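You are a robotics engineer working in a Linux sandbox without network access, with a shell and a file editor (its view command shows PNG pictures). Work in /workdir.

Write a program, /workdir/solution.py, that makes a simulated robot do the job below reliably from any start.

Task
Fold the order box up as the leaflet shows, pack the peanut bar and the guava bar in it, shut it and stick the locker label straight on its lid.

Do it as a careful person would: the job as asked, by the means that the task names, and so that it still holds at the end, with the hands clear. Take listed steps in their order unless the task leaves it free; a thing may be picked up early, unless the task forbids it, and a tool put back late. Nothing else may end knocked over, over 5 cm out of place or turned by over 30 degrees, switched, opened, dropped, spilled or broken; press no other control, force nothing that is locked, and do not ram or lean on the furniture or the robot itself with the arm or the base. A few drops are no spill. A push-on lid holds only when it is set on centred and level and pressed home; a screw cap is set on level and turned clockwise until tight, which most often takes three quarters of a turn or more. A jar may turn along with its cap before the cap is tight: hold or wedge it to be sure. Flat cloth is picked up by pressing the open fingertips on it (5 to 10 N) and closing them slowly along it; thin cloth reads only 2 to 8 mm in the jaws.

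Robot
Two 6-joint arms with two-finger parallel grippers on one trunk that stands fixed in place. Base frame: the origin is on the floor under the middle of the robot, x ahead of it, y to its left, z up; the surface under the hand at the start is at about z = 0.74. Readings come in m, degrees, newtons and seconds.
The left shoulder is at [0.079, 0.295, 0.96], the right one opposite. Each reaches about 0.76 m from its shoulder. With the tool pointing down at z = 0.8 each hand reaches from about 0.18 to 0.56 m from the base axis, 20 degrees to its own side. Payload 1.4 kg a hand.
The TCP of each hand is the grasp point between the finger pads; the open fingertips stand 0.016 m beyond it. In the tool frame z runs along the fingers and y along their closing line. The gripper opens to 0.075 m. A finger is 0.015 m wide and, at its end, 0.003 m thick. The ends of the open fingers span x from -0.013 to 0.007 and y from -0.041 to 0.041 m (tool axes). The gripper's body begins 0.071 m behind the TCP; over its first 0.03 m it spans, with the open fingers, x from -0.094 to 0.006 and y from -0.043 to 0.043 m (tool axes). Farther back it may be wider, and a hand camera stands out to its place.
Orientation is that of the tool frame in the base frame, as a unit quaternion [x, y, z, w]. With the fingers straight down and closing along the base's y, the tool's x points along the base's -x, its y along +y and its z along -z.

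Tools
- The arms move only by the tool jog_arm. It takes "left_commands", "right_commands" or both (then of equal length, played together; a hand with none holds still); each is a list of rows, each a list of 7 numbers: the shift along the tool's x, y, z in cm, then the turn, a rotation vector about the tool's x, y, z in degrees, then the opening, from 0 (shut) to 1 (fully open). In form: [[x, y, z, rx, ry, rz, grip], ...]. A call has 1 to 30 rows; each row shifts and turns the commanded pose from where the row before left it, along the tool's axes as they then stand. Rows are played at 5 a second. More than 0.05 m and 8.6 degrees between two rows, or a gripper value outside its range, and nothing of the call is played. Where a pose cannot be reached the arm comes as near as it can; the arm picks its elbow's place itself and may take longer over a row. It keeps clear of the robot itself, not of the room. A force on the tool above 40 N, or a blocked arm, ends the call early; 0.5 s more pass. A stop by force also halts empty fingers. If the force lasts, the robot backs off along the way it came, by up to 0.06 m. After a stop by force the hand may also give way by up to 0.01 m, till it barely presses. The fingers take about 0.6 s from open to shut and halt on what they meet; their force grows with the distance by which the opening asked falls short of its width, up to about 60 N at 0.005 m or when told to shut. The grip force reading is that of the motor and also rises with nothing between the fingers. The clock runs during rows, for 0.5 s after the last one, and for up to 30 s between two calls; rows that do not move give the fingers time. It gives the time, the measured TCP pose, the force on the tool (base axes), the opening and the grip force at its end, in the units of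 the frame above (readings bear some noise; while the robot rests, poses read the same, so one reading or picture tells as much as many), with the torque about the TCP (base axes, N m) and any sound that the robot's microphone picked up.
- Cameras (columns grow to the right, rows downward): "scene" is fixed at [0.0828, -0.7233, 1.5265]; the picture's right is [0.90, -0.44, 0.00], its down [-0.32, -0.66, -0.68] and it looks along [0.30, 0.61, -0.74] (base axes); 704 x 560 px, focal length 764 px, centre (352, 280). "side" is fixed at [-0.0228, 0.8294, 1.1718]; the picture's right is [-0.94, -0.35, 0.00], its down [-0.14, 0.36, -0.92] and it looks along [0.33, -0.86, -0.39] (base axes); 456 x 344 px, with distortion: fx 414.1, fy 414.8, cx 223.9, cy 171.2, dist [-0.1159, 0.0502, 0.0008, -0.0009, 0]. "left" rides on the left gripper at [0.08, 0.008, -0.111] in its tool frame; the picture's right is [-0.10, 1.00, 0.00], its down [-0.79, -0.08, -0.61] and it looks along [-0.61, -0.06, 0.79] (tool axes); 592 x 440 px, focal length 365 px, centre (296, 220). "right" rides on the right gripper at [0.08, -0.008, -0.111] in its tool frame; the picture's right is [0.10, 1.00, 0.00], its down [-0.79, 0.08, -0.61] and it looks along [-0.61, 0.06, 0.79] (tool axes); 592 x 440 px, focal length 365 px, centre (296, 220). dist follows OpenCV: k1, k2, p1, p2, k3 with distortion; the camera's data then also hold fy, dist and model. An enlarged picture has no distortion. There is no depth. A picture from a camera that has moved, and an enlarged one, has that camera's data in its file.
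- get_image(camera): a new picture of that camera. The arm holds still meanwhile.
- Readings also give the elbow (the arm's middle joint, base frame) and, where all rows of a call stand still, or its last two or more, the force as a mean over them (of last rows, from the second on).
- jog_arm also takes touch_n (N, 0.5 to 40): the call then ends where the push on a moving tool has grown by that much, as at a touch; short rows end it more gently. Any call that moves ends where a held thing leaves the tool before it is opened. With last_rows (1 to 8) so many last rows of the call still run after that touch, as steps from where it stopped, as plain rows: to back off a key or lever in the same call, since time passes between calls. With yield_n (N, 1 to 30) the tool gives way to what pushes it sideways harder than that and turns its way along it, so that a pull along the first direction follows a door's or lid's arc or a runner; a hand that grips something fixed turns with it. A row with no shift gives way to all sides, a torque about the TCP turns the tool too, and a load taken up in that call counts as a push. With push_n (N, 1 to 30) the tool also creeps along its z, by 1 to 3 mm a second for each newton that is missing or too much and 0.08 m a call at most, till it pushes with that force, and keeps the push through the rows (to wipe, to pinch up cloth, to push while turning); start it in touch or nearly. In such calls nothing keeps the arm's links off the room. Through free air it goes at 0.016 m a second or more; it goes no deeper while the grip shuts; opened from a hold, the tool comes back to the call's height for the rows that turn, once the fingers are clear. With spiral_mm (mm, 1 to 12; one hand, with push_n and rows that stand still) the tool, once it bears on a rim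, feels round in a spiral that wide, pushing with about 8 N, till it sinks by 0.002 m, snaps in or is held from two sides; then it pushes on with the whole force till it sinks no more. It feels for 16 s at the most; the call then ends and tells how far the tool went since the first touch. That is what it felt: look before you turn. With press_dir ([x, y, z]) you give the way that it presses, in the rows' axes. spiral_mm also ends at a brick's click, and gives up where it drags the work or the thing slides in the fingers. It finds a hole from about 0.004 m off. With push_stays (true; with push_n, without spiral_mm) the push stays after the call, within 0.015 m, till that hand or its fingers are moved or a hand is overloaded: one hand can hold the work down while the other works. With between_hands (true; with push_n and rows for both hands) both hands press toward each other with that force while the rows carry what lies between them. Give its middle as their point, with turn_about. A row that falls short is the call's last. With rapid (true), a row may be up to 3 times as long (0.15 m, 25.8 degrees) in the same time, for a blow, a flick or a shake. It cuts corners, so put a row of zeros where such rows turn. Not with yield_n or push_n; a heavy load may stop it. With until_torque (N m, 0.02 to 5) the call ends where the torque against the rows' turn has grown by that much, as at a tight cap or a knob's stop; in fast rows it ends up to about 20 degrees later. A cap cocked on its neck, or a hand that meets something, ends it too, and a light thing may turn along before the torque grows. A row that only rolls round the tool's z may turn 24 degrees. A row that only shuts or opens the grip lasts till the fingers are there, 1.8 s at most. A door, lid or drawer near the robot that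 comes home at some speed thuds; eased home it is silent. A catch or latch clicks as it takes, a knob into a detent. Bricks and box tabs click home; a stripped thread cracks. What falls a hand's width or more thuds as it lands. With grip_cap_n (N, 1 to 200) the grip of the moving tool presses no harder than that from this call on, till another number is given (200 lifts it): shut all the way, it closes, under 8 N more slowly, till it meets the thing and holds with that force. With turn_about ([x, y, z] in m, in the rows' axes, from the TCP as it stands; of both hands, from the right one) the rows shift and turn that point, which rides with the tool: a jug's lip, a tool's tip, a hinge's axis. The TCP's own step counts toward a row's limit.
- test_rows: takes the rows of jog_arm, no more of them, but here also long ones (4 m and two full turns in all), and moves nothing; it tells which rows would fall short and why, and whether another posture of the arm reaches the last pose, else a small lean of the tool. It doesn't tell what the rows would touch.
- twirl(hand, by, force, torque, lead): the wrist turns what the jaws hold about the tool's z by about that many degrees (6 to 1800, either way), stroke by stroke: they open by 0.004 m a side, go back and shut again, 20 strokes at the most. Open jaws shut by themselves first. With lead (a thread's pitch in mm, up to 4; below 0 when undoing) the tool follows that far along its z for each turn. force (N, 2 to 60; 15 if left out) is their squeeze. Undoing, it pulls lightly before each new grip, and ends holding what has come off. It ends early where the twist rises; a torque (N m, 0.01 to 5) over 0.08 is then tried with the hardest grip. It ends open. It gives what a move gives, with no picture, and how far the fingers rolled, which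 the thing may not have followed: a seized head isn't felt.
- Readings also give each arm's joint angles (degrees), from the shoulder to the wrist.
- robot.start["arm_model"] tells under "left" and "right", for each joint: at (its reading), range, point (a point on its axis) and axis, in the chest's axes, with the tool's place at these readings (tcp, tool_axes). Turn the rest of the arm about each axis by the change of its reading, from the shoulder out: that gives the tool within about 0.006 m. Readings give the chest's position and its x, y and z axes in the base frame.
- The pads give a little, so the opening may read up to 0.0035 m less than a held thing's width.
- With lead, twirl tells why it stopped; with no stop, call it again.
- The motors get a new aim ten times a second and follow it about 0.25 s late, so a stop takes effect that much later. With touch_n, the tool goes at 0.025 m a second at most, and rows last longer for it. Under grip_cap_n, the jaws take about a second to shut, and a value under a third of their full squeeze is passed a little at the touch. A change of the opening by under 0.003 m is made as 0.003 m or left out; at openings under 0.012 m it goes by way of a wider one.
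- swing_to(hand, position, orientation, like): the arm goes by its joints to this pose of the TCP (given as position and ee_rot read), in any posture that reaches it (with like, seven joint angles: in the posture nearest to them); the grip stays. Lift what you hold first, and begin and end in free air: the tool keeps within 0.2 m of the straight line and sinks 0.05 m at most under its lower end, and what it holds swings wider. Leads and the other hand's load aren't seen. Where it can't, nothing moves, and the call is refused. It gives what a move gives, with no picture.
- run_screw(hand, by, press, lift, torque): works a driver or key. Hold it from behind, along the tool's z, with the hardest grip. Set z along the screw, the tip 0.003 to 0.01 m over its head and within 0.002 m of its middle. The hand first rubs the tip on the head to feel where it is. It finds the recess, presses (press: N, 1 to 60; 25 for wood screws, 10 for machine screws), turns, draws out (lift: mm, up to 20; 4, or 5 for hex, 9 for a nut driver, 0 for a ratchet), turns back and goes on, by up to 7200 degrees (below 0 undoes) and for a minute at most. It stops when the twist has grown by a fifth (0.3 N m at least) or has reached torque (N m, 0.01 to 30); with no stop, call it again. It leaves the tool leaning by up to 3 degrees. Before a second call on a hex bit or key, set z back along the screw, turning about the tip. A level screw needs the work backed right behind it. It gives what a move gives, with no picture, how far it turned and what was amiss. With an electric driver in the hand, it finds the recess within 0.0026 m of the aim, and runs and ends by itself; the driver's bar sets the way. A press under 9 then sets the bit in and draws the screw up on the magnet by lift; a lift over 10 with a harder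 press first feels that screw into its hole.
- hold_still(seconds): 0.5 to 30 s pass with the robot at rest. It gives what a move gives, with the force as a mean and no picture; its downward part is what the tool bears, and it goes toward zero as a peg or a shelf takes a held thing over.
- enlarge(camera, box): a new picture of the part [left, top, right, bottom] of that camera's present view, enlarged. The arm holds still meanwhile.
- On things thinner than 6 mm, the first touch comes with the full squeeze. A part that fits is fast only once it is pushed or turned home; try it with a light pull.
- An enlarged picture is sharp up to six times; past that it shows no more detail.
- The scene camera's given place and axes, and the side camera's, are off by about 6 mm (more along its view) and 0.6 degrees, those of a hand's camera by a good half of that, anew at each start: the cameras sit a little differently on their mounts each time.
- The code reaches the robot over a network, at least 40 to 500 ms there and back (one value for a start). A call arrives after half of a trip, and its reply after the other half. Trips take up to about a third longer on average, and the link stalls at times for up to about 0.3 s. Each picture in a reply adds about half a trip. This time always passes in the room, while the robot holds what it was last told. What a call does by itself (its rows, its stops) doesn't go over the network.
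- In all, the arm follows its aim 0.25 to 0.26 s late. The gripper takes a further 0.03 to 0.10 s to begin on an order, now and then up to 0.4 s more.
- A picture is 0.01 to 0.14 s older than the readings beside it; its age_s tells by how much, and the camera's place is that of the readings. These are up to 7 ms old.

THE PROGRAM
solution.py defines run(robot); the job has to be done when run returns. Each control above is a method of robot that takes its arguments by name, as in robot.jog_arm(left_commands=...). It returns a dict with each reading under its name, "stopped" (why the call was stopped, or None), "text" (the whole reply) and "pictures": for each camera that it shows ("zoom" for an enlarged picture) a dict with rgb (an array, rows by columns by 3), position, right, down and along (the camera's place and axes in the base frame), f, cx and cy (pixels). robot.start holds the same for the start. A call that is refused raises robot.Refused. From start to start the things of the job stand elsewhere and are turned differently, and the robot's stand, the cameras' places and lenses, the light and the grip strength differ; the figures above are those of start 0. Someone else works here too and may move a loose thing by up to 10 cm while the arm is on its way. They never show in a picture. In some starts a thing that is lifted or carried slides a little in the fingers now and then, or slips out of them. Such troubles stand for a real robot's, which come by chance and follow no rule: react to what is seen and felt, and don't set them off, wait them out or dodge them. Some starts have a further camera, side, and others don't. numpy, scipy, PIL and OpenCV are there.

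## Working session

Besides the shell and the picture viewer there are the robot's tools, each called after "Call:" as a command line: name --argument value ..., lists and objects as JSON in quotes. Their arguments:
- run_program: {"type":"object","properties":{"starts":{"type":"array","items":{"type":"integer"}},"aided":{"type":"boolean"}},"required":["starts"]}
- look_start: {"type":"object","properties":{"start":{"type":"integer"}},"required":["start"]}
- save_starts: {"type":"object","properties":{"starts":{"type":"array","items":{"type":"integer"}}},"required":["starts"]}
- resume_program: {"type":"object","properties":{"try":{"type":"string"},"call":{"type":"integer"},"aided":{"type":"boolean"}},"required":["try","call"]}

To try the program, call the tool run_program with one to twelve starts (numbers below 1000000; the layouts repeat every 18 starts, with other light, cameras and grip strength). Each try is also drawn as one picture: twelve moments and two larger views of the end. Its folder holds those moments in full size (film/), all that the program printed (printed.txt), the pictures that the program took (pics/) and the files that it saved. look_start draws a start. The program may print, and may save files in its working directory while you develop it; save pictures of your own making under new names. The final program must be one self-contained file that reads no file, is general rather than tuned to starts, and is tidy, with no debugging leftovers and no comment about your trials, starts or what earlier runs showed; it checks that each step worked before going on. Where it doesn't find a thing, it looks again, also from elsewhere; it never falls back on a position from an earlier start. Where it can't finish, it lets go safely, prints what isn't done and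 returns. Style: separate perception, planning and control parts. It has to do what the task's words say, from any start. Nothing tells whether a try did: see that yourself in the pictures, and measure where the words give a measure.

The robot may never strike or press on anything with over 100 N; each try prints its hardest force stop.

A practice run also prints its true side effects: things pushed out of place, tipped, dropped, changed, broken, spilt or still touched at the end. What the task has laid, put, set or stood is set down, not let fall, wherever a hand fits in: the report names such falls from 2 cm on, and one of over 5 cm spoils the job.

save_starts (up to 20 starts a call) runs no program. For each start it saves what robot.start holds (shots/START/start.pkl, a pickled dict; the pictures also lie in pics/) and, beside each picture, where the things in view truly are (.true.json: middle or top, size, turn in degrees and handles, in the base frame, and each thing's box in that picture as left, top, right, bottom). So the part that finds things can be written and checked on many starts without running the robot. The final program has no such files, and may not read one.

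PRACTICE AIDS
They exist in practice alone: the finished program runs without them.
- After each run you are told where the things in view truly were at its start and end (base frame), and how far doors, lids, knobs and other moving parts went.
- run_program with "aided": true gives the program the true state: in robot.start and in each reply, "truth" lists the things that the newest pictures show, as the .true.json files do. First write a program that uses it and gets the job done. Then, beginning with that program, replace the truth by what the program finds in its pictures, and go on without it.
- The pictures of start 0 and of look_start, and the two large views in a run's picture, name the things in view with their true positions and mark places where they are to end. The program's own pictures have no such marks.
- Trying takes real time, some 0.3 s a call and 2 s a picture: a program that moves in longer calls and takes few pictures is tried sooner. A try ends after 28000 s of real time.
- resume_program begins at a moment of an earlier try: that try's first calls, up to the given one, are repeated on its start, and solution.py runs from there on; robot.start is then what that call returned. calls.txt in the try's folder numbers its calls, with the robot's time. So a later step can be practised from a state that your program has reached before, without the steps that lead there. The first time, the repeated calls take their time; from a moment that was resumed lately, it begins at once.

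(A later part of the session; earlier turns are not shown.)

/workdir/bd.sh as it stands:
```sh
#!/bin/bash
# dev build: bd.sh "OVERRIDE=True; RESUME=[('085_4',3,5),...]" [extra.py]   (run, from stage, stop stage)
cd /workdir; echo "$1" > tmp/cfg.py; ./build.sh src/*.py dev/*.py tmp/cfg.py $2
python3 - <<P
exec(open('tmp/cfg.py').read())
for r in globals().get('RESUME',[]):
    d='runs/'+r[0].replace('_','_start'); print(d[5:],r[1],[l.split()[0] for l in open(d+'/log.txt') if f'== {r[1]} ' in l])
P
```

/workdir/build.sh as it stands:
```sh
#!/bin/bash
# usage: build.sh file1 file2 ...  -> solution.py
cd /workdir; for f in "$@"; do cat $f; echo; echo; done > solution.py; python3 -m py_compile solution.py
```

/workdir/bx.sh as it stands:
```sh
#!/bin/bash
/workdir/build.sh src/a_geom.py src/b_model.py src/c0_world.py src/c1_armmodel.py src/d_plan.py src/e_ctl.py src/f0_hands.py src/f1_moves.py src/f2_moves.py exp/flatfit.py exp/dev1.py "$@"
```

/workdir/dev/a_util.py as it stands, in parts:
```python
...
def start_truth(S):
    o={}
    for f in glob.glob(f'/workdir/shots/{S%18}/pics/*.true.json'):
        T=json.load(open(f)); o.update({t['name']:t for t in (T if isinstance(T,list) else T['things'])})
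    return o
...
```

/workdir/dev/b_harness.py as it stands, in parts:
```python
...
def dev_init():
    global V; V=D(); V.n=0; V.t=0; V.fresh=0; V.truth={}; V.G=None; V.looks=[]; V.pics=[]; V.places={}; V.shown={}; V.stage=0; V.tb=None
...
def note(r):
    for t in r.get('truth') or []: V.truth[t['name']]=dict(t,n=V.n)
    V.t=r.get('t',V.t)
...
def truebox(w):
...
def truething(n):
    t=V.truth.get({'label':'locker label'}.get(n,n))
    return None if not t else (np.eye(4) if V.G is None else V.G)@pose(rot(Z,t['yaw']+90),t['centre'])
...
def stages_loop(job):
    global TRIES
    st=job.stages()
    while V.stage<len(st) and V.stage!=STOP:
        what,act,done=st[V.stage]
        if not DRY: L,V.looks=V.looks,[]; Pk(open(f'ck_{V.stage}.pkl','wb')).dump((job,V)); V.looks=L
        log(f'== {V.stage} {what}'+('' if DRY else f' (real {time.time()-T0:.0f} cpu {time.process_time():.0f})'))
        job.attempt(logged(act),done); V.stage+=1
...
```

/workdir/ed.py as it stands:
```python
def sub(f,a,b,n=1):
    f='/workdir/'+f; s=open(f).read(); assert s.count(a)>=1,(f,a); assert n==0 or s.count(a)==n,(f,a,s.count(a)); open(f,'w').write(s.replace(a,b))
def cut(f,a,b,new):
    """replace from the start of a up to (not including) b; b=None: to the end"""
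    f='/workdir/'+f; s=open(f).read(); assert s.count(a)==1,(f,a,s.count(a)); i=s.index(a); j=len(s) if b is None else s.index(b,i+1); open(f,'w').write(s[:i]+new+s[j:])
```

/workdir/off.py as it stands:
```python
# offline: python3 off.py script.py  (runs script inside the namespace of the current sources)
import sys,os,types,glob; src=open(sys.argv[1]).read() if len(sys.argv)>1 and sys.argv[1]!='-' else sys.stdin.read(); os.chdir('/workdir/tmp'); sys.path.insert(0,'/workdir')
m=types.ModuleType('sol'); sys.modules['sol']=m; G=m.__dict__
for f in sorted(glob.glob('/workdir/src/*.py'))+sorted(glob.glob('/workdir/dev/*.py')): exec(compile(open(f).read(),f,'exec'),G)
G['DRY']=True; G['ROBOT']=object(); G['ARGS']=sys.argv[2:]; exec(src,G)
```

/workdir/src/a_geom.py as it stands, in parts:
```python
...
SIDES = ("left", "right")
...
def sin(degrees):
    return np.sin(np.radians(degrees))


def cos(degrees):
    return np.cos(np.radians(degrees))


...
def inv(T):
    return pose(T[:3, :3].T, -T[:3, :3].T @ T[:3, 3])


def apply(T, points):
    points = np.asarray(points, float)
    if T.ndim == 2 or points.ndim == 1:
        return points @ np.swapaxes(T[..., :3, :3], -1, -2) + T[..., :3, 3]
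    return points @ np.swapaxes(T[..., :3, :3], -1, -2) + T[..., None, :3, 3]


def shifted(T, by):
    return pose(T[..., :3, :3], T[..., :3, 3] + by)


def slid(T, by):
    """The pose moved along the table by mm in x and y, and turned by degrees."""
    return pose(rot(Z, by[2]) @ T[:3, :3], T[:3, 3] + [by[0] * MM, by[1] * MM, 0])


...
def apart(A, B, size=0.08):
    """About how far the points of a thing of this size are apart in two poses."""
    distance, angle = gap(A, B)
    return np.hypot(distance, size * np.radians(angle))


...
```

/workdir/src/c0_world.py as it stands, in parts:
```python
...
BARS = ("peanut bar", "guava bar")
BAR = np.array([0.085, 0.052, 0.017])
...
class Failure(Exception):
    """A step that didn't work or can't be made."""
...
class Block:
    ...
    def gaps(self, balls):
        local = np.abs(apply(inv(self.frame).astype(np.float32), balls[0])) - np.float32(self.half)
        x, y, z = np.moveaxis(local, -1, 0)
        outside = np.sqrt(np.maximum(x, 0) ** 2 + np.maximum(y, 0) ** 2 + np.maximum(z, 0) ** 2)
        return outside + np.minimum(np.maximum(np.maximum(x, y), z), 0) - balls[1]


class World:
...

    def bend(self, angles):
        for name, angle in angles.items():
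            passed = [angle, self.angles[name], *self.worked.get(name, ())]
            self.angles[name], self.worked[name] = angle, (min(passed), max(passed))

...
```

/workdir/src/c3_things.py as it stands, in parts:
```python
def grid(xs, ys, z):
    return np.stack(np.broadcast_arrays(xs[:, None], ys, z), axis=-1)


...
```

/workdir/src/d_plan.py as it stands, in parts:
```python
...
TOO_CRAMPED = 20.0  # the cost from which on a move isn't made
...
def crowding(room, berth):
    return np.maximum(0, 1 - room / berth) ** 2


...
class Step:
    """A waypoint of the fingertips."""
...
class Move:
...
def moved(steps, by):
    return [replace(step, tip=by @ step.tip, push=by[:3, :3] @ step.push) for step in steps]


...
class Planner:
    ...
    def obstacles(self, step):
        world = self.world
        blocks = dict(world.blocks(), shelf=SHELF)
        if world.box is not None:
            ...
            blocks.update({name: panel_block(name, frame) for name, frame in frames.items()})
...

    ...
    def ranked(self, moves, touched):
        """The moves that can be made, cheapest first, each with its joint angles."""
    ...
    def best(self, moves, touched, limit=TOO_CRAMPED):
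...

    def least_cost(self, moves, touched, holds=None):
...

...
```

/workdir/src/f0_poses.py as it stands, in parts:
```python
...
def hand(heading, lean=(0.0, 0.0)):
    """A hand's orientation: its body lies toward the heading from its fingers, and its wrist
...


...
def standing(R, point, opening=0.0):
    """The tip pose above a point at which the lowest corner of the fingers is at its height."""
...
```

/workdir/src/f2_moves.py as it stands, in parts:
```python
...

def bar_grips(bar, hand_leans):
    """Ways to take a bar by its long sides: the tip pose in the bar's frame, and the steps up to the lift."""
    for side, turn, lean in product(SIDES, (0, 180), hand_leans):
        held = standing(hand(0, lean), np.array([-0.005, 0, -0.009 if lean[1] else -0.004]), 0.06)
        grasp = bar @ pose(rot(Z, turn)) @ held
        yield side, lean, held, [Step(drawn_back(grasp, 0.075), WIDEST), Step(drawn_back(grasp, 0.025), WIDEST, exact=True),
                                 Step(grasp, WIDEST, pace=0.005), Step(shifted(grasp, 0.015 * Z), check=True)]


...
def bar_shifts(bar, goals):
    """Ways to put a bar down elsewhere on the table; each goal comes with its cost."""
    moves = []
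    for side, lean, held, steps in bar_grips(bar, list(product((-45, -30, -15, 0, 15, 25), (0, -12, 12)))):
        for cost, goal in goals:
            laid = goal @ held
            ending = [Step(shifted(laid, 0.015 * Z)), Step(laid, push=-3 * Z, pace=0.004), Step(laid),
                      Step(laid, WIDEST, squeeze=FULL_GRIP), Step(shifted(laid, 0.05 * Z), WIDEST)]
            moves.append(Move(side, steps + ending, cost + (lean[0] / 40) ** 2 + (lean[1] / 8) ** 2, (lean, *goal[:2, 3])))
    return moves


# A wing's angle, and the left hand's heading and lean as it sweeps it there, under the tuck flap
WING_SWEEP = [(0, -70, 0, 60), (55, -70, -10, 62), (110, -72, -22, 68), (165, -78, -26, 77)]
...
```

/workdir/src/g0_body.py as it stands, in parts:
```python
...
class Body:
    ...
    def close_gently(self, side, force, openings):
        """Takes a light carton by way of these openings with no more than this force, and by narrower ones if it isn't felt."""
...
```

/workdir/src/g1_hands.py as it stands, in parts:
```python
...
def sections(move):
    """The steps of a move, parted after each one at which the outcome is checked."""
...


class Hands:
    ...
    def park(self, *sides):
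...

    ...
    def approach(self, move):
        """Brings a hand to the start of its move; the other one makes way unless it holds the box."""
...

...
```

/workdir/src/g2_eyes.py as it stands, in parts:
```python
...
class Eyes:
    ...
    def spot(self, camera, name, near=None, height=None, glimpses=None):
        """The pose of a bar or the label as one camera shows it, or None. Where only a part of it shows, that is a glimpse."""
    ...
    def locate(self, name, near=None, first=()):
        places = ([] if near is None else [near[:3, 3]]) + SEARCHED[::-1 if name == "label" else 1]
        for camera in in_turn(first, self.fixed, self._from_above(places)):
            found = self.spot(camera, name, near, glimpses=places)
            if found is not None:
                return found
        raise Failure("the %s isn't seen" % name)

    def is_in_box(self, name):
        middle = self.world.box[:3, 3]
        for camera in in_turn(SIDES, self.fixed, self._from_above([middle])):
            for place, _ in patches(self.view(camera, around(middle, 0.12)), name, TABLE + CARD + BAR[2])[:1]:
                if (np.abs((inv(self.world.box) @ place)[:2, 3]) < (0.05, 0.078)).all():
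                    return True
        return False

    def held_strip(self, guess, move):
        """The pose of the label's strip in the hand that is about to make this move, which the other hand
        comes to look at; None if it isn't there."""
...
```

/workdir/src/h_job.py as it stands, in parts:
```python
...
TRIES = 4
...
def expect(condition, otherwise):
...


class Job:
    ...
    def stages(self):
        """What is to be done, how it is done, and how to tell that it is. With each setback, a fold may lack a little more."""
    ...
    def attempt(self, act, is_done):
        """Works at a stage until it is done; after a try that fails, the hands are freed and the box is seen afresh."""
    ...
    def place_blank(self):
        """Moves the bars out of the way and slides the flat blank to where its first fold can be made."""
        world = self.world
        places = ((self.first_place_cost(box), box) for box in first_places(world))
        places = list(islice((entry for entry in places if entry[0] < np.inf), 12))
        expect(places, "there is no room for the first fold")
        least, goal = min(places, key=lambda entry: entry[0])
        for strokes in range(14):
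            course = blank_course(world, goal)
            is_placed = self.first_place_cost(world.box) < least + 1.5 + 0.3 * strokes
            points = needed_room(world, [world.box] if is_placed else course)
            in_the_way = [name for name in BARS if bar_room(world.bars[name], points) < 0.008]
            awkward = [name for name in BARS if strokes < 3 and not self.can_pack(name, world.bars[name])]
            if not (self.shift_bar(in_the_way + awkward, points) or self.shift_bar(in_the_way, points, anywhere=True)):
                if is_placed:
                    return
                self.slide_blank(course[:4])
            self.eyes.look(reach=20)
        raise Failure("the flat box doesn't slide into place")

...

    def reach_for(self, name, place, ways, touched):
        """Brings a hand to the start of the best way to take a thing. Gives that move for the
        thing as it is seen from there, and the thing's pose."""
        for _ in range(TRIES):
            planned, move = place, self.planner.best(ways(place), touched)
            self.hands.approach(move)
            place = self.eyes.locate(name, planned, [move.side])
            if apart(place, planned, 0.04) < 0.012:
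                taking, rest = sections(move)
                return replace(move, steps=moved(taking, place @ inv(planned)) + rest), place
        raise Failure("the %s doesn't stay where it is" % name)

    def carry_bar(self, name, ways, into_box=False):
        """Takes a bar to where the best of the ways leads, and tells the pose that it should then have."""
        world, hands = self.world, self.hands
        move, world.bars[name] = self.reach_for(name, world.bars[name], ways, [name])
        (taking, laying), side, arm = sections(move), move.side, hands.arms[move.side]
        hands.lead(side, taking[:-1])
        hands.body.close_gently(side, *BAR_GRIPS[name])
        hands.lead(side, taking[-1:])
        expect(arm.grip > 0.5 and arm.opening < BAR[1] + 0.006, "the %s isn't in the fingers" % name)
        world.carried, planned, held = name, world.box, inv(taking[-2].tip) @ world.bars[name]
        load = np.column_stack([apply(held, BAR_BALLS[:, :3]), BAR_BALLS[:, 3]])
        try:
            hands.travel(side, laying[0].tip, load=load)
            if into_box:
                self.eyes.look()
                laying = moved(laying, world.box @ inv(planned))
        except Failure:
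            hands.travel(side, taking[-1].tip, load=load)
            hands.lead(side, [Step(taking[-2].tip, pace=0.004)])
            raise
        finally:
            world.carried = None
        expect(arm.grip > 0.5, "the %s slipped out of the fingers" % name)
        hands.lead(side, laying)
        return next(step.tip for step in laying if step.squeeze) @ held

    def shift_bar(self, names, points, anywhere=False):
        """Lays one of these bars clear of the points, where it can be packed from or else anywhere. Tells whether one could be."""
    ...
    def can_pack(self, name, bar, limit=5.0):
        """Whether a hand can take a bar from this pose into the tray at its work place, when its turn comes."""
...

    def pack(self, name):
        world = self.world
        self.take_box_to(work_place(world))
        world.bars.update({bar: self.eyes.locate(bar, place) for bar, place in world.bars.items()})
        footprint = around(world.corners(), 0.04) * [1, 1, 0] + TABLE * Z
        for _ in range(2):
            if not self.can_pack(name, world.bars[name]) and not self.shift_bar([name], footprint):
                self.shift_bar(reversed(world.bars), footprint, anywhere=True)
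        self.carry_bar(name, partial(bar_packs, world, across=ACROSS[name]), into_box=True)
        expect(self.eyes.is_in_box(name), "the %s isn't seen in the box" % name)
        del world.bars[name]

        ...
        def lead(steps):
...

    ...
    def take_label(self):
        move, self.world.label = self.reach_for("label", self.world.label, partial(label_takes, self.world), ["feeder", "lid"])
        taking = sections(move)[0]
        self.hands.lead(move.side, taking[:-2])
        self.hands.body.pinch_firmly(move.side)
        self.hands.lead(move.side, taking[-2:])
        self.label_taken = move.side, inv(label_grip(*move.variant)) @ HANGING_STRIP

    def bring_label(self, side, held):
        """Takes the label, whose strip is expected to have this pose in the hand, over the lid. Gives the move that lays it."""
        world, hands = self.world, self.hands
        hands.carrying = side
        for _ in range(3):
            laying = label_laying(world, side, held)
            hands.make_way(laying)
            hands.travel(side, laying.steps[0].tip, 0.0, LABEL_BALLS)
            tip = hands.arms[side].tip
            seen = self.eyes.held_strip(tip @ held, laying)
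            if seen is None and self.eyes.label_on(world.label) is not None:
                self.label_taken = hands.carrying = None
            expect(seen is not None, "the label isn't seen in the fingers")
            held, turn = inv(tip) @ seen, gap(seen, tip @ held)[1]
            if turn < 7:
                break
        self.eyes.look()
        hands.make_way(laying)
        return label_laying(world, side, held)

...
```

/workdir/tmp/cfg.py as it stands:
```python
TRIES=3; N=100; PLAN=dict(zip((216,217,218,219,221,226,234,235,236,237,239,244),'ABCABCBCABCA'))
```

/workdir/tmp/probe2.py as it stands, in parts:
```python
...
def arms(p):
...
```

```bash
cd /workdir && sed -n 1,75p src/c3_things.py; grep -n "def apart" -A6 src/a_geom.py; grep -n "def slid\b" -A6 src/*.py; grep -n "locate(" src/*.py dev/*.py | cut -c1-200; grep -n "'locate'" -A5 dev/*.py | cut -c1-260
```

```text
def grid(xs, ys, z):
    return np.stack(np.broadcast_arrays(xs[:, None], ys, z), axis=-1)


WORK_AREA = grid(np.arange(0.15, 0.65, 0.012), np.arange(-0.33, 0.33, 0.012), TABLE).reshape(-1, 1, 3)


def table_colour(picture):
    view = View(picture, camera_pose(picture), 1.0)
    colours = view.sample(view.project(WORK_AREA))[:, 0]
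    colours = colours[colours[:, 2] > 0.8 * np.percentile(colours[colours[:, 2] > 1, 2], 90)]
    return np.median(colours, axis=0)


def search_box(views, angles, yaws):
    """The pose in which the box, folded as it is, has card inside its edges and none outside."""
    frames, edges = np.array(list(panel_frames(angles).values()))[EDGE_PANEL], EDGES
    rims = [np.einsum("nij,nj->ni", frames[:, :3, :3], edges[:, :3] + by * edges[:, 3:6]) + frames[:, :3, 3] for by in (-0.011, 0.011)]
    scores = 0.0
    for view in views:
        inner, outer = (rim[edges[:, 6] > 0][::6] for rim in rims)
        mask = np.maximum(is_card(view.image), 0.5 * (view.image[..., 1] < 0.4)).astype(np.float32) - 0.5
        scores += np.array([sum(sign * view.sample(view.project(WORK_AREA + rim @ rot(Z, yaw).T), mask).sum(axis=1)
                                for sign, rim in ((2, inner), (-1, outer))) for yaw in yaws])
    turn, spot = np.unravel_index(scores.argmax(), scores.shape)
    return pose(rot(Z, yaws[turn]), WORK_AREA[spot, 0] + Z * CARD / 2)


def align_to_blank(view, box):
    """Roughly, the place from which the flat blank would have the silhouette that a view shows."""
    cell, middle = 0.004, 100
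    blank = np.full((2 * middle, 2 * middle), -1.0)
    for panel in PANELS.values():
        cv2.fillPoly(blank, [np.int32(np.round(panel.outline[:, 1::-1] / cell + middle))], 1.0)
    blank, cardness = cv2.GaussianBlur(blank, (0, 0), 2.5), view.cardness[::3, ::3]
    rays, cardness = view.rays()[::3, ::3][cardness != 0], cardness[cardness != 0]

    def misses(values):
        place = inv(box) @ misplaced(view.place, values)
        ways = rays @ place[:3, :3].T
        spots = place[:2, 3] + ways[:, :2] * place[2, 3] / np.maximum(-ways[:, 2:], 0.01)
        expected = map_coordinates(blank, spots.T / cell + middle, order=1, mode="nearest")
        return np.r_[0.6 * (expected - cardness), values / np.repeat(view.doubt, 3)]

    return misplaced(view.place, least_squares(misses, np.zeros(6), x_scale=np.repeat(view.doubt, 3), max_nfev=30).x)


def is_yellow(warm, red):
    return (warm - red > 0.58) & (red > 0.12)


def is_red(warm, red):
    return (red > 0.4) & (warm - red < 0.3 * red)


def is_lime(warm, red):
    return (warm - red > 0.5) & (red < 0.03)


# What is looked for: colour, size and height of the middle. Of the label it is the strip along its far edge.
LOOKS = {"peanut bar": (is_yellow, BAR, TABLE + BAR[2] / 2),
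         "guava bar": (is_red, BAR, TABLE + BAR[2] / 2),
         "label": (is_lime, np.array([0.0105, 0.076, 0.0]), TABLE + FEEDER[2] + 0.0005)}
STRIP_TO_LABEL = pose(p=(-0.0178, 0.0, 0.0))


def patches(view, name, height):
    """The patches of a thing's colour that lie over the table, largest first: where each is, and its outline."""
    mask = LOOKS[name][0](*tints(view.image)) & (view.image[..., 0] > 0.15)
    bridge = int(0.007 * view.f / np.linalg.norm(view.place[:3, 3] - WORK_AREA.mean(axis=0))) * 2 + 3
    mask = cv2.morphologyEx(cv2.medianBlur(mask.astype(np.uint8), 3), cv2.MORPH_CLOSE, np.ones((bridge, bridge), np.uint8))
    found = []
    for outline in cv2.findContours(mask, cv2.RETR_EXTERNAL, cv2.CHAIN_APPROX_SIMPLE)[0]:
        ray = view.place[:3, :3] @ np.r_[((outline.min(axis=0) + outline.max(axis=0))[0] / 2 - view.centre) / view.f, 1]
        depth = (height - view.place[2, 3]) / ray[2]
106:def apart(A, B, size=0.08):
107-    """About how far the points of a thing of this size are apart in two poses."""
108-    distance, angle = gap(A, B)
109-    return np.hypot(distance, size * np.radians(angle))
110-
111-
112-def blend(A, B, s):
src/a_geom.py:86:def slid(T, by):
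src/a_geom.py-87-    """The pose moved along the table by mm in x and y, and turned by degrees."""
src/a_geom.py-88-    return pose(rot(Z, by[2]) @ T[:3, :3], T[:3, 3] + [by[0] * MM, by[1] * MM, 0])
src/a_geom.py-89-
src/a_geom.py-90-
src/a_geom.py-91-def yaw_of(T):
src/a_geom.py-92-    return np.degrees(np.arctan2(T[1, 0], T[0, 0]))
src/g2_eyes.py:111:        world.label = self.locate("label", world.label)
src/g2_eyes.py:113:            world.bars[name] = self.locate(name, world.bars.get(name))
src/g2_eyes.py:149:    def locate(self, name, near=None, first=()):
src/h_job.py:287:            place = self.eyes.locate(name, planned, [move.side])
src/h_job.py:327:                self.world.bars[name] = self.eyes.locate(name, laid)
src/h_job.py:341:        world.bars.update({bar: self.eyes.locate(bar, place) for bar, place in world.bars.items()})
```

```bash
cd /workdir && sed -n 76,112p src/c3_things.py; sed -n 1,149p dev/b_harness.py | grep -n "@patch" | tr '\n' ' '; grep -n "@patch(Eyes,'spot')" -A8 dev/b_harness.py | cut -c1-300;  grep -n "@patch(Job,'carry_bar')" -A5 dev/*.py | cut -c1-300; cat dev/d_tests.py | cut -c1-250
```

```text
        place, area = view.place[:3, 3] + depth * ray, cv2.contourArea(outline) * (depth / view.f) ** 2
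        if depth > 0 and 0.1 < place[0] < 0.82 and abs(place[1]) < 0.72 and 5e-5 < area < 0.01:
            found.append((area, pose(p=place), outline[:, 0]))
    return [entry[1:] for entry in sorted(found, key=lambda entry: -entry[0])]


def fit_thing(view, name, height):
    """The pose of a thing that lies level with its middle at this height; None if the view doesn't show it whole."""
    corners = np.array(list(product((-0.5, 0.5), repeat=3))) * LOOKS[name][1]
    ways = np.array([cos(np.arange(0, 360, 3)), sin(np.arange(0, 360, 3))])
    for start, outline in patches(view, name, height)[:3]:
        extent, pixel = (outline @ ways).max(axis=0), (inv(view.place) @ start)[2, 3] / view.f / MM

        def placed(values):
            return shifted(slid(start, [*values[:2], wrap(values[2], 180)]), values[4] * MM * Z)

        def misses(values):
            return np.r_[((view.project(apply(placed(values), corners)) @ ways).max(axis=0) - extent) * pixel - values[3],
                         values[4] / view.doubt[0] * 0.8]

        best = min((least_squares(misses, [0, 0, yaw, 0, 0], loss="soft_l1", f_scale=0.7, max_nfev=25) for yaw in (-60, 1, 60)),
                   key=lambda result: result.cost)
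        if np.percentile(np.abs(best.fun), 90) < 2.2 and abs(best.x[3]) < 2 + 2 * pixel and abs(best.x[4]) < min(0.08 * pixel * view.f, 25):
            return placed(best.x) @ (STRIP_TO_LABEL if name == "label" else np.eye(4))
    return None


def fit_strip(views, guess):
    """The pose of the label's strip in the air, near the guess, where a part of it may be hidden; None if no view shows it."""
    ends, lines = np.outer((-0.5, 0.5), LOOKS["label"][1] * Y), []
    for view in views:
        pixel = (inv(view.place) @ guess)[2, 3] / view.f / MM
        for _, outline in patches(view, "label", guess[2, 3])[:1]:
            middle, sides, angle = cv2.minAreaRect(outline)
            if max(sides) * pixel > 30 and np.linalg.norm(view.project(guess[:3, 3]) - middle) * pixel < 40:
                lines.append((view, middle, rot(Z, angle + 90 * (sides[1] > sides[0]))[:2, :2] * pixel, max(sides) * pixel))

21:@patch(Body,'call') 45:@patch(Body,'regain') 72:@patch(Eyes,'view') 75:@patch(Fit,'support') 80:@patch(Eyes,'look') 100:@patch(Eyes,'spot') 106:@patch(Eyes,'is_in_box') 110:@patch(Eyes,'measure_arms') 115:@patch(Eyes,'_take_shot') 120:@patch(Eyes,'survey') 144:@patch(Planner,'best') 100:@patch(Eyes,'spot')
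101-def _(old,s,camera,name,near=None,*a,**k):
102-    if DRY: return near
103-    r=old(s,camera,name,near,*a,**k); T=truething(name)
104-    if r is None or T is None or V.G is not None and (V.stage or np.linalg.norm((r-T)[:2,3])>.003): log('   spot',camera,name,'None' if r is None else bstr(r)+('' if T is None else ' E'+dpose(r,T,180)+' z%.0f'%((r-T)[2,3]*1e3)))
105-    return r
106-@patch(Eyes,'is_in_box')
107-def _(old,s,n):
108-    if DRY: return True
NOSIDE=None; SABOTAGE=None
def start_key(): return int(round(ROBOT.start['left_position'][0]*1e4)) if not hasattr(V,'key') else V.key
@patch(Eyes,'__init__')
def _(old,s,h):
    old(s,h); V.key=start_key()
    if NOSIDE and NOSIDE(V.key): s.fixed.pop('side',None); log('NOSIDE')
@patch(Hands,'lead')
def _(old,s,side,steps):
    if SABOTAGE and V.stage==19 and SABOTAGE(V.key) and not s.planner.setbacks and any(x.dwell>5 for x in steps): raise Failure('SABOTAGE')
    return old(s,side,steps)
```

```bash
cd /workdir && cat ed.py && python3 - <<'E'
from ed import *
sub('src/c0_world.py','''    def bend(self, angles):''','''    def note(self, name, place):
        """Keeps the pose in which a bar or the label has been seen."""
        if name in BARS:
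            self.bars[name] = place
        else:
            self.label = place

    def bend(self, angles):''')
sub('src/g2_eyes.py','''        world.label = self.locate("label", world.label)
        for name in BARS:
            world.bars[name] = self.locate(name, world.bars.get(name))
''','''        self.locate("label", world.label)
        self.locate_bars(BARS)
''')
sub('src/g2_eyes.py','''            if found is not None:
                return found
        raise Failure("the %s isn't seen" % name)
''','''            if found is not None:
                self.world.note(name, found)
                return found
        raise Failure("the %s isn't seen" % name)

    def locate_bars(self, names):
        for name in names:
            self.locate(name, self.world.bars.get(name))

    def has_moved(self, name, camera, leeway):
        """Whether a camera shows a bar elsewhere than it is thought to be."""
        seen = self.spot(camera, name, self.world.bars[name])
        return seen is not None and apart(seen, self.world.bars[name], 0.04) > leeway
''')
sub('src/f2_moves.py','''def bar_grips(bar, hand_leans):''','''def bar_grips(bar, hand_leans=tuple(product((-45, -30, -15, 0, 15, 25), (0, -12, 12)))):''')
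sub('src/f2_moves.py','''bar_grips(bar, list(product((-45, -30, -15, 0, 15, 25), (0, -12, 12)))):''','''bar_grips(bar):''')
sub('src/f2_moves.py','''# A wing's angle, and the left''','''def bar_drags(bar, obstacles):
    """Ways to set both fingers behind a bar and to draw it nearer, past these obstacles."""
    moves, opening, length = [], 0.036, 0.055
    for side, heading, lean in product(SIDES, range(-60, 61, 15), (20, 35, 50, 62)):
        out = np.array([cos(heading), sin(heading), 0.0])
        behind = bar[:3, 3] + out * (np.abs(out @ bar[:3, :3]) @ BAR / 2) - 0.004 * Z
        set_down, drawn = (standing(hand(heading, -lean * out), behind + by * out, opening) for by in (0.016, -length))
        steps = [Step(shifted(set_down, 0.05 * Z), opening), Step(shifted(set_down, 0.025 * Z), opening, exact=True),
                 Step(set_down, opening, pace=0.004), Step(drawn, opening, pace=0.004),
                 Step(shifted(drawn, 0.012 * out + 0.01 * Z), opening), Step(shifted(drawn, 0.012 * out + 0.05 * Z), opening, check=True)]
        room = min(block.gaps((bar[None, :3, 3] - length * out, 0.0)).min() for block in obstacles)
        moves.append(Move(side, steps, (lean / 50) ** 2 + (heading / 45) ** 2 + 12 * crowding(room, 0.075), (heading, lean)))
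    return moves


# A wing's angle, and the left''')
cut('src/h_job.py','    def reach_for(self','        hands.body.close_gently(','''    def reach_for(self, name, place, ways, touched):
        """Brings a hand to the start of the best way to take a thing. Gives that move for the thing as it is seen from there."""
        for _ in range(TRIES):
            planned, move = place, self.planner.best(ways(place), touched)
            self.hands.approach(move)
            place = self.eyes.locate(name, planned, [move.side])
            if apart(place, planned, 0.04) < 0.012:
                taking = moved(sections(move)[0], place @ inv(planned))
                return replace(move, steps=taking + move.steps[len(taking):])
        raise Failure("the %s doesn't stay where it is" % name)

    def carry_bar(self, name, ways, into_box=False):
        """Takes a bar to where the best of the ways leads, and tells the pose that it should then have."""
        world, hands = self.world, self.hands
        move = self.reach_for(name, world.bars[name], ways, [name])
        (taking, laying), side, arm = sections(move), move.side, hands.arms[move.side]
        hands.lead(side, taking[:-2])
        expect(not self.eyes.has_moved(name, side, 0.01 + 0.005 * len(self.planner.setbacks)), "the %s has been moved" % name)
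        hands.lead(side, taking[-2:-1])
''')
sub('src/h_job.py','''                self.world.bars[name] = self.eyes.locate(name, laid)
                return True
        return False
''','''                self.eyes.locate(name, laid)
                return True
        return False

    def drag_bar(self, names):
        """Draws one of these bars nearer if no hand can take it where it lies. Tells whether one was."""
        for name in names:
            bar, takes = self.world.bars[name], [Move(side, steps) for side, _, _, steps in bar_grips(self.world.bars[name])]
            ways = partial(bar_drags, obstacles=[block for other, block in self.planner.obstacles(Step(None)).items() if other != name])
            if self.planner.least_cost(takes, [name]) > TOO_CRAMPED / 2 > self.planner.least_cost(ways(bar), [name]):
                move = self.reach_for(name, bar, ways, [name])
                self.hands.lead(move.side, move.steps)
                self.hands.park(*SIDES)
                self.eyes.locate_bars(self.world.bars)
                return True
        return False
''')
sub('src/h_job.py','''            if not (self.shift_bar(in_the_way + awkward, points) or self.shift_bar(in_the_way, points, anywhere=True)):
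''','''            if not (self.shift_bar(in_the_way + awkward, points) or self.shift_bar(in_the_way, points, anywhere=True)
                    or self.drag_bar(in_the_way)):
''')
sub('src/h_job.py','''        world.bars.update({bar: self.eyes.locate(bar, place) for bar, place in world.bars.items()})
''','''        self.eyes.locate_bars(world.bars)
''')
sub('src/h_job.py','''        for _ in range(2):
            if not self.can_pack(name, world.bars[name]) and not self.shift_bar([name], footprint):
''','''        for _ in range(3):
            if not (self.can_pack(name, world.bars[name]) or self.shift_bar([name], footprint) or self.drag_bar([name])):
''')
sub('src/h_job.py','''        move, self.world.label = self.reach_for("label"''','''        move = self.reach_for("label"''')
sub('src/h_job.py','''        world = self.world
        places = ((self.first_place_cost''','''        world = self.world
        if self.planner.setbacks:
            self.eyes.locate_bars(BARS)
        places = ((self.first_place_cost''')
E
diff -r src_good5 src | grep -c '^[<>]'; sed -n '/def carry_bar/,/expect(arm.grip/p' src/h_job.py
```

```text
def sub(f,a,b,n=1):
    f='/workdir/'+f; s=open(f).read(); assert s.count(a)>=1,(f,a); assert n==0 or s.count(a)==n,(f,a,s.count(a)); open(f,'w').write(s.replace(a,b))
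def cut(f,a,b,new):
    """replace from the start of a up to (not including) b; b=None: to the end"""
    f='/workdir/'+f; s=open(f).read(); assert s.count(a)==1,(f,a,s.count(a)); i=s.index(a); j=len(s) if b is None else s.index(b,i+1); open(f,'w').write(s[:i]+new+s[j:])
82
    def carry_bar(self, name, ways, into_box=False):
        """Takes a bar to where the best of the ways leads, and tells the pose that it should then have."""
        world, hands = self.world, self.hands
        move = self.reach_for(name, world.bars[name], ways, [name])
        (taking, laying), side, arm = sections(move), move.side, hands.arms[move.side]
        hands.lead(side, taking[:-2])
        expect(not self.eyes.has_moved(name, side, 0.01 + 0.005 * len(self.planner.setbacks)), "the %s has been moved" % name)
        hands.lead(side, taking[-2:-1])
        hands.body.close_gently(side, *BAR_GRIPS[name])
        hands.lead(side, taking[-1:])
        expect(arm.grip > 0.5 and arm.opening < BAR[1] + 0.006, "the %s isn't in the fingers" % name)
```

```bash
cd /workdir && cat > tmp/dr.py <<'E'
import collections
for S in map(int,ARGS):
    dev_init(); ROBOT=R=D(); R.start=pickle.load(open(f'/workdir/shots/{S}/start.pkl','rb')); R.Refused=KeyError
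    job=JOB=Job(R); w=job.world; V.truth={k:dict(v,n=0) for k,v in start_truth(S).items()}; w.box=truebox(w)[0]
    B={n:truething(n) for n in BARS}; w.label=truething('label'); w.table_edge,w.leaflet=pickle.load(open('/workdir/tmp/lay.pkl','rb'))[S]
    P=job.planner; cnt=collections.Counter(); out=[]
    for n in BARS:
        for d,a,t in product((50,100),range(0,360,45),(0,)):
            w.bars=dict(B); w.bars[n]=slid(B[n],(d*cos(a),d*sin(a),t))
            ob=[b for o,b in P.obstacles(Step(None)).items() if o!=n]
            pts=apply(w.bars[n],grid(np.linspace(-.042,.042,5),np.linspace(-.026,.026,3),-.007).reshape(-1,3))
            if min(b.gaps((pts,0.)).min() for b in ob)<.01 or w.bars[n][0,3]<w.table_edge+.04: continue
            h=[]
            for k in range(3):
                bar=w.bars[n]; c=P.least_cost([Move(s,st) for s,_,_,st in bar_grips(bar)],[n]); h.append('t%.0f'%c)
                if c<10: break
                dc=P.least_cost(bar_drags(bar,ob),[n]); h.append('d%.1f'%dc)
                if dc>10: break
                m=P.ranked(bar_drags(bar,ob),[n])[0][0]; h.append(str(m.variant)); w.bars[n]=slid(bar,(-55*cos(m.variant[0]),-55*sin(m.variant[0]),0))
            cnt['ok' if len(h)==1 else 'drag' if c<10 else 'FAIL']+=1
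            if len(h)>1: out.append(f'  {n[0]} {d}@{a} {np.round(slid(B[n],(d*cos(a),d*sin(a),t))[:2,3]*1e3)} '+' '.join(h))
    print(S,dict(cnt)); print('\n'.join(out)) if out else 0
E
export OMP_NUM_THREADS=1; (python3 off.py tmp/dr.py 0 1 2 3 4 5 6 7 8 > tmp/d1.txt 2>&1 & python3 off.py tmp/dr.py 9 10 11 12 13 14 15 16 17 > tmp/d2.txt 2>&1; wait); cat tmp/d1.txt tmp/d2.txt
```

```text
0 {'ok': 16}
1 {'ok': 20}
2 {'ok': 21}
3 {'ok': 29}
4 {'ok': 21}
5 {'ok': 15}
6 {'ok': 26}
7 {'ok': 24}
8 {'ok': 18}
9 {'ok': 18}
10 {'ok': 16}
11 {'ok': 29}
12 {'ok': 16, 'drag': 1}
  g 100@45 [643. 467.] tinf d1.1 (-15, 50) t0
13 {'ok': 20}
14 {'ok': 18}
15 {'ok': 18, 'drag': 4, 'FAIL': 1}
  g 50@0 [691. 304.] tinf d1.0 (0, 50) t0
  g 50@45 [676. 339.] tinf d1.1 (-15, 50) t0
  g 50@315 [676. 269.] tinf d1.1 (0, 50) t0
  g 100@0 [741. 304.] tinf d34.9
  g 100@45 [712. 375.] tinf d1.0 (0, 50) tinf d1.2 (-15, 50) t0
16 {'ok': 20}
17 {'ok': 25}
```

```bash
cd /workdir && cat > exp/e87.py <<'E'
def main(job):
    job.attempt(*job.stages()[0][1:]); V.stage=1
    if int(os.getcwd().split('start')[-1])!=231:
        global bar_grips
        keep=bar_grips; bar_grips=lambda *a: []
        log('FORCED',job.drag_bar(['guava bar'])); bar_grips=keep
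    stages_loop(job)
E
./bd.sh "TRIES=4; STOP=2" exp/e87.py
```

```text
(no output)
```

Call:
run_program --starts '[231,33,30,32]' --aided true

```text
start 231: the program ran to its end; ended at 222 s after 145 calls; force stops 0; side effects: ob guava broken; picture: runs/143_start231/film.png
truly, at the start (base frame, m): order box middle [0.449, 0.084, 0.741], turned -97.0 degrees; peanut bar middle [0.443, 0.366, 0.748], turned -177.0 degrees; order box inside top [0.453, 0.084, 0.743], turned -97.0 degrees; guava bar middle [0.641, 0.304, 0.748], turned 1.0 degrees; locker label middle [0.603, -0.264, 0.815], turned -92.0 degrees; order box right front ear middle [0.351, -0.019, 0.741], turned to -0.0 degrees (shut 90.0, open 0.0); order box right inner wall middle [0.426, -0.101, 0.741], turned to 0.0 degrees (shut 90.0, open 0.0); order box right wall top middle [0.43, -0.069, 0.741], turned to 0.0 degrees (shut 90.0, open 0.0); order box left front ear middle [0.38, 0.209, 0.741], turned to -0.0 degrees (shut 90.0, open 0.0); order box right outer wall middle [0.434, -0.037, 0.741], turned to -0.0 degrees (shut 90.0, open 0.0); order box front wall middle [0.365, 0.095, 0.741], turned to 0.0 degrees (shut 90.0, open 0.0); order box left outer wall middle [0.465, 0.206, 0.741], turned to -0.0 degrees (shut 90.0, open 0.0); order box left wall top middle [0.469, 0.238, 0.741], turned to 0.0 degrees (shut 90.0, open 0.0); order box left inner wall middle [0.473, 0.269, 0.741], turned to 0.0 degrees (shut 90.0, open 0.0); order box right back ear middle [0.518, -0.04, 0.741], turned to 0.0 degrees (shut 90.0, open 0.0); order box left back ear middle [0.547, 0.188, 0.741], turned to 0.0 degrees (shut 90.0, open 0.0)
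truly, at the end (base frame, m): order box middle [0.388, 0.035, 0.741], turned -90.0 degrees; peanut bar middle [0.515, 0.406, 0.748], turned -173.0 degrees; order box inside top [0.392, 0.035, 0.743], turned -90.0 degrees; guava bar middle [0.594, 0.264, 0.748], turned 90.0 degrees; locker label middle [0.603, -0.264, 0.815], turned -92.0 degrees; order box right inner wall middle [0.386, -0.152, 0.743], turned to -0.0 degrees (shut 90.0, open 0.0); order box right wall top middle [0.386, -0.12, 0.742], turned to -0.0 degrees (shut 90.0, open 0.0); order box left front ear middle [0.313, 0.15, 0.761], turned to -0.0 degrees (shut 90.0, open 0.0); order box right outer wall middle [0.387, -0.088, 0.742], turned to 0.8 degrees (shut 90.0, open 0.0); order box right front ear middle [0.311, -0.08, 0.761], turned to -0.9 degrees (shut 90.0, open 0.0); order box left inner wall middle [0.389, 0.221, 0.742], turned to -0.0 degrees (shut 90.0, open 0.0); order box right back ear middle [0.467, -0.081, 0.755], turned to 0.6 degrees (shut 90.0, open 0.0); order box left wall top middle [0.389, 0.19, 0.742], turned to -0.0 degrees (shut 90.0, open 0.0); order box right lid wing middle [0.542, -0.07, 0.798], turned to 0.5 degrees (shut 90.0, open 0.0); order box left outer wall middle [0.389, 0.157, 0.742], turned to 0.4 degrees (shut 90.0, open 0.0); order box front wall middle [0.311, 0.035, 0.762], turned to 45.7 degrees (shut 90.0, open 0.0)
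truly, parts that move: order box right front ear turns from 90 (shut) to 0 (open) degrees: -0 at the start, -2.4 to -0 on the way, -0.9 at the end; order box right inner wall turns from 90 (shut) to 0 (open) degrees: 0 at the start, 0 to 0 on the way, -0 at the end; order box right wall top turns from 90 (shut) to 0 (open) degrees: 0 at the start, 0 to 0 on the way, -0 at the end; order box left front ear turns from 90 (shut) to 0 (open) degrees: -0 at the start, -0 to -0 on the way, -0 at the end; order box right outer wall turns from 90 (shut) to 0 (open) degrees: -0 at the start, -0 to 2.4 on the way, 0.8 at the end; order box front wall turns from 90 (shut) to 0 (open) degrees: 0 at the start, 0 to 81.6 on the way, 45.7 at the end; order box left outer wall turns from 90 (shut) to 0 (open) degrees: -0 at the start, -0 to 0.6 on the way, 0.4 at the end; order box left wall top turns from 90 (shut) to 0 (open) degrees: 0 at the start, 0 to 0 on the way, -0 at the end

start 33: the program ran to its end; ended at 194 s after 128 calls; force stops 0; side effects: none; picture: runs/143_start33/film.png
truly, at the start (base frame, m): order box middle [0.449, 0.084, 0.741], turned -97.0 degrees; peanut bar middle [0.443, 0.366, 0.748], turned -177.0 degrees; order box inside top [0.453, 0.084, 0.743], turned -97.0 degrees; guava bar middle [0.641, 0.305, 0.748], turned 1.0 degrees; locker label middle [0.603, -0.263, 0.815], turned -92.0 degrees; order box left front ear middle [0.38, 0.209, 0.741], turned to -0.0 degrees (shut 90.0, open 0.0); order box right front ear middle [0.351, -0.019, 0.741], turned to -0.0 degrees (shut 90.0, open 0.0); order box front wall middle [0.365, 0.095, 0.741], turned to 0.0 degrees (shut 90.0, open 0.0); order box left outer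 wall middle [0.465, 0.206, 0.741], turned to -0.0 degrees (shut 90.0, open 0.0); order box left wall top middle [0.469, 0.238, 0.741], turned to 0.0 degrees (shut 90.0, open 0.0); order box left inner wall middle [0.473, 0.269, 0.741], turned to 0.0 degrees (shut 90.0, open 0.0); order box right wall top middle [0.43, -0.069, 0.741], turned to 0.0 degrees (shut 90.0, open 0.0); order box right inner wall middle [0.426, -0.101, 0.741], turned to 0.0 degrees (shut 90.0, open 0.0); order box right outer wall middle [0.434, -0.037, 0.741], turned to -0.0 degrees (shut 90.0, open 0.0); order box left back ear middle [0.547, 0.188, 0.741], turned to 0.0 degrees (shut 90.0, open 0.0); order box right back ear middle [0.518, -0.04, 0.741], turned to 0.0 degrees (shut 90.0, open 0.0)
truly, at the end (base frame, m): order box middle [0.384, 0.038, 0.742], turned -91.0 degrees; peanut bar middle [0.443, 0.365, 0.748], turned -90.0 degrees; order box inside top [0.388, 0.038, 0.743], turned -91.0 degrees; guava bar middle [0.603, 0.321, 0.748], turned -15.0 degrees; locker label middle [0.603, -0.263, 0.815], turned -92.0 degrees; order box right inner wall middle [0.381, -0.149, 0.743], turned to -0.0 degrees (shut 90.0, open 0.0); order box right wall top middle [0.382, -0.117, 0.742], turned to -0.0 degrees (shut 90.0, open 0.0); order box left front ear middle [0.309, 0.154, 0.761], turned to 0.0 degrees (shut 90.0, open 0.0); order box right outer wall middle [0.382, -0.085, 0.742], turned to 0.8 degrees (shut 90.0, open 0.0); order box right front ear middle [0.306, -0.076, 0.761], turned to -0.8 degrees (shut 90.0, open 0.0); order box left inner wall middle [0.386, 0.225, 0.742], turned to -0.0 degrees (shut 90.0, open 0.0); order box right back ear middle [0.463, -0.078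, 0.755], turned to 0.5 degrees (shut 90.0, open 0.0); order box left wall top middle [0.385, 0.193, 0.742], turned to -0.0 degrees (shut 90.0, open 0.0); order box right lid wing middle [0.538, -0.067, 0.797], turned to 0.3 degrees (shut 90.0, open 0.0); order box left outer wall middle [0.385, 0.16, 0.742], turned to 0.6 degrees (shut 90.0, open 0.0); order box front wall middle [0.307, 0.039, 0.762], turned to 46.2 degrees (shut 90.0, open 0.0)
truly, parts that move: order box left front ear turns from 90 (shut) to 0 (open) degrees: -0 at the start, -0 to -0 on the way, 0 at the end; order box right front ear turns from 90 (shut) to 0 (open) degrees: -0 at the start, -2.4 to -0 on the way, -0.8 at the end; order box front wall turns from 90 (shut) to 0 (open) degrees: 0 at the start, 0 to 82.4 on the way, 46.2 at the end; order box left outer wall turns from 90 (shut) to 0 (open) degrees: -0 at the start, -0 to 0.7 on the way, 0.6 at the end; order box left wall top turns from 90 (shut) to 0 (open) degrees: 0 at the start, 0 to 0 on the way, -0 at the end; order box left inner wall turns from 90 (shut) to 0 (open) degrees: 0 at the start, 0 to 0 on the way, -0 at the end; order box right wall top turns from 90 (shut) to 0 (open) degrees: 0 at the start, 0 to 0 on the way, -0 at the end; order box right inner wall turns from 90 (shut) to 0 (open) degrees: 0 at the start, 0 to 0 on the way, -0 at the end

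start 30: the program ran to its end; ended at 214 s after 135 calls; force stops 0; side effects: none; picture: runs/143_start30/film.png
truly, at the start (base frame, m): order box middle [0.401, 0.138, 0.741], turned -79.0 degrees; peanut bar middle [0.453, 0.428, 0.748], turned 72.0 degrees; order box inside top [0.405, 0.139, 0.743], turned -79.0 degrees; guava bar middle [0.572, 0.396, 0.748], turned 25.0 degrees; locker label middle [0.559, -0.233, 0.815], turned -71.0 degrees; order box right front ear middle [0.341, 0.009, 0.741], turned to -0.0 degrees (shut 90.0, open 0.0); order box left inner wall middle [0.364, 0.321, 0.741], turned to 0.0 degrees (shut 90.0, open 0.0); order box left wall top middle [0.371, 0.29, 0.741], turned to 0.0 degrees (shut 90.0, open 0.0); order box left front ear middle [0.296, 0.234, 0.741], turned to -0.0 degrees (shut 90.0, open 0.0); order box left outer wall middle [0.377, 0.258, 0.741], turned to -0.0 degrees (shut 90.0, open 0.0); order box front wall middle [0.318, 0.121, 0.741], turned to 0.0 degrees (shut 90.0, open 0.0); order box right outer wall middle [0.425, 0.018, 0.741], turned to -0.0 degrees (shut 90.0, open 0.0); order box right wall top middle [0.432, -0.014, 0.741], turned to 0.0 degrees (shut 90.0, open 0.0); order box right inner wall middle [0.438, -0.045, 0.741], turned to 0.0 degrees (shut 90.0, open 0.0); order box left back ear middle [0.461, 0.267, 0.741], turned to 0.0 degrees (shut 90.0, open 0.0); order box right back ear middle [0.506, 0.042, 0.741], turned to 0.0 degrees (shut 90.0, open 0.0)
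truly, at the end (base frame, m): order box middle [0.38, 0.043, 0.741], turned -90.0 degrees; peanut bar middle [0.453, 0.428, 0.748], turned 72.0 degrees; order box inside top [0.384, 0.043, 0.743], turned -90.0 degrees; guava bar middle [0.547, 0.362, 0.748], turned 44.0 degrees; locker label middle [0.559, -0.233, 0.815], turned -71.0 degrees; order box right inner wall middle [0.38, -0.144, 0.743], turned to 0.0 degrees (shut 90.0, open 0.0); order box left front ear middle [0.304, 0.158, 0.761], turned to 0.0 degrees (shut 90.0, open 0.0); order box right wall top middle [0.38, -0.112, 0.742], turned to -0.0 degrees (shut 90.0, open 0.0); order box right front ear middle [0.304, -0.072, 0.761], turned to 0.0 degrees (shut 90.0, open 0.0); order box left inner wall middle [0.381, 0.23, 0.742], turned to 0.0 degrees (shut 90.0, open 0.0); order box right outer wall middle [0.38, -0.08, 0.742], turned to 0.8 degrees (shut 90.0, open 0.0); order box left wall top middle [0.381, 0.198, 0.742], turned to -0.0 degrees (shut 90.0, open 0.0); order box left outer wall middle [0.381, 0.165, 0.742], turned to 0.2 degrees (shut 90.0, open 0.0); order box right back ear middle [0.461, -0.072, 0.754], turned to 0.4 degrees (shut 90.0, open 0.0); order box right lid wing middle [0.538, -0.061, 0.794], turned to 0.4 degrees (shut 90.0, open 0.0); order box front wall middle [0.303, 0.043, 0.762], turned to 44.2 degrees (shut 90.0, open 0.0)
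truly, parts that move: order box right front ear turns from 90 (shut) to 0 (open) degrees: -0 at the start, -0 to -0 on the way, 0 at the end; order box left inner wall turns from 90 (shut) to 0 (open) degrees: 0 at the start, 0 to 0 on the way, 0 at the end; order box left wall top turns from 90 (shut) to 0 (open) degrees: 0 at the start, 0 to 0 on the way, -0 at the end; order box left front ear turns from 90 (shut) to 0 (open) degrees: -0 at the start, -0 to -0 on the way, 0 at the end; order box left outer wall turns from 90 (shut) to 0 (open) degrees: -0 at the start, -0 to 0.3 on the way, 0.2 at the end; order box front wall turns from 90 (shut) to 0 (open) degrees: 0 at the start, 0 to 79.1 on the way, 44.2 at the end; order box right outer wall turns from 90 (shut) to 0 (open) degrees: -0 at the start, -0 to 0.8 on the way, 0.8 at the end; order box right wall top turns from 90 (shut) to 0 (open) degrees: 0 at the start, 0 to 0 on the way, -0 at the end

start 32: the program ran to its end; ended at 213 s after 128 calls; force stops 0; side effects: none; picture: runs/143_start32/film.png
truly, at the start (base frame, m): order box middle [0.407, 0.168, 0.741], turned -121.0 degrees; peanut bar middle [0.453, 0.456, 0.748], turned 148.0 degrees; order box inside top [0.41, 0.166, 0.743], turned -121.0 degrees; guava bar middle [0.662, 0.25, 0.748], turned 70.0 degrees; locker label middle [0.542, -0.297, 0.815], turned -110.0 degrees; order box right inner wall middle [0.311, 0.008, 0.741], turned to 0.0 degrees (shut 90.0, open 0.0); order box right wall top middle [0.327, 0.036, 0.741], turned to 0.0 degrees (shut 90.0, open 0.0); order box right outer wall middle [0.344, 0.063, 0.741], turned to -0.0 degrees (shut 90.0, open 0.0); order box right front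 ear middle [0.276, 0.113, 0.741], turned to -0.0 degrees (shut 90.0, open 0.0); order box front wall middle [0.334, 0.212, 0.741], turned to 0.0 degrees (shut 90.0, open 0.0); order box left front ear middle [0.394, 0.31, 0.741], turned to -0.0 degrees (shut 90.0, open 0.0); order box right back ear middle [0.42, 0.027, 0.741], turned to 0.0 degrees (shut 90.0, open 0.0); order box left outer wall middle [0.47, 0.273, 0.741], turned to -0.0 degrees (shut 90.0, open 0.0); order box left wall top middle [0.487, 0.301, 0.741], turned to 0.0 degrees (shut 90.0, open 0.0); order box right lid wing middle [0.5, -0.008, 0.741], turned to 0.0 degrees (shut 90.0, open 0.0); order box left inner wall middle [0.503, 0.328, 0.741], turned to 0.0 degrees (shut 90.0, open 0.0)
truly, at the end (base frame, m): order box middle [0.383, 0.035, 0.741], turned -91.0 degrees; peanut bar middle [0.453, 0.456, 0.748], turned 148.0 degrees; order box inside top [0.387, 0.035, 0.743], turned -91.0 degrees; guava bar middle [0.626, 0.268, 0.748], turned 81.0 degrees; locker label middle [0.542, -0.297, 0.815], turned -110.0 degrees; order box right inner wall middle [0.379, -0.152, 0.743], turned to 0.0 degrees (shut 90.0, open 0.0); order box left inner wall middle [0.387, 0.221, 0.742], turned to 0.0 degrees (shut 90.0, open 0.0); order box right wall top middle [0.38, -0.12, 0.742], turned to -0.0 degrees (shut 90.0, open 0.0); order box left wall top middle [0.387, 0.19, 0.742], turned to -0.0 degrees (shut 90.0, open 0.0); order box right outer wall middle [0.381, -0.088, 0.742], turned to 0.8 degrees (shut 90.0, open 0.0); order box right front ear middle [0.305, -0.078, 0.761], turned to -0.6 degrees (shut 90.0, open 0.0); order box left front ear middle [0.31, 0.151, 0.761], turned to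 0.0 degrees (shut 90.0, open 0.0); order box right back ear middle [0.462, -0.082, 0.755], turned to 0.3 degrees (shut 90.0, open 0.0); order box left outer wall middle [0.386, 0.157, 0.742], turned to 0.6 degrees (shut 90.0, open 0.0); order box left back ear middle [0.466, 0.148, 0.755], turned to 0.0 degrees (shut 90.0, open 0.0); order box right lid wing middle [0.537, -0.072, 0.797], turned to 0.3 degrees (shut 90.0, open 0.0)
truly, parts that move: order box right inner wall turns from 90 (shut) to 0 (open) degrees: 0 at the start, 0 to 0 on the way, 0 at the end; order box right wall top turns from 90 (shut) to 0 (open) degrees: 0 at the start, 0 to 0 on the way, -0 at the end; order box right outer wall turns from 90 (shut) to 0 (open) degrees: -0 at the start, -0 to 2.4 on the way, 0.8 at the end; order box right front ear turns from 90 (shut) to 0 (open) degrees: -0 at the start, -2 to -0 on the way, -0.6 at the end; order box front wall turns from 90 (shut) to 0 (open) degrees: 0 at the start, 0 to 82 on the way, 46 at the end; order box left front ear turns from 90 (shut) to 0 (open) degrees: -0 at the start, -0 to -0 on the way, 0 at the end; order box right back ear turns from 90 (shut) to 0 (open) degrees: 0 at the start, 0 to 0.5 on the way, 0.3 at the end; order box left outer wall turns from 90 (shut) to 0 (open) degrees: -0 at the start, -0 to 1 on the way, 0.6 at the end
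```

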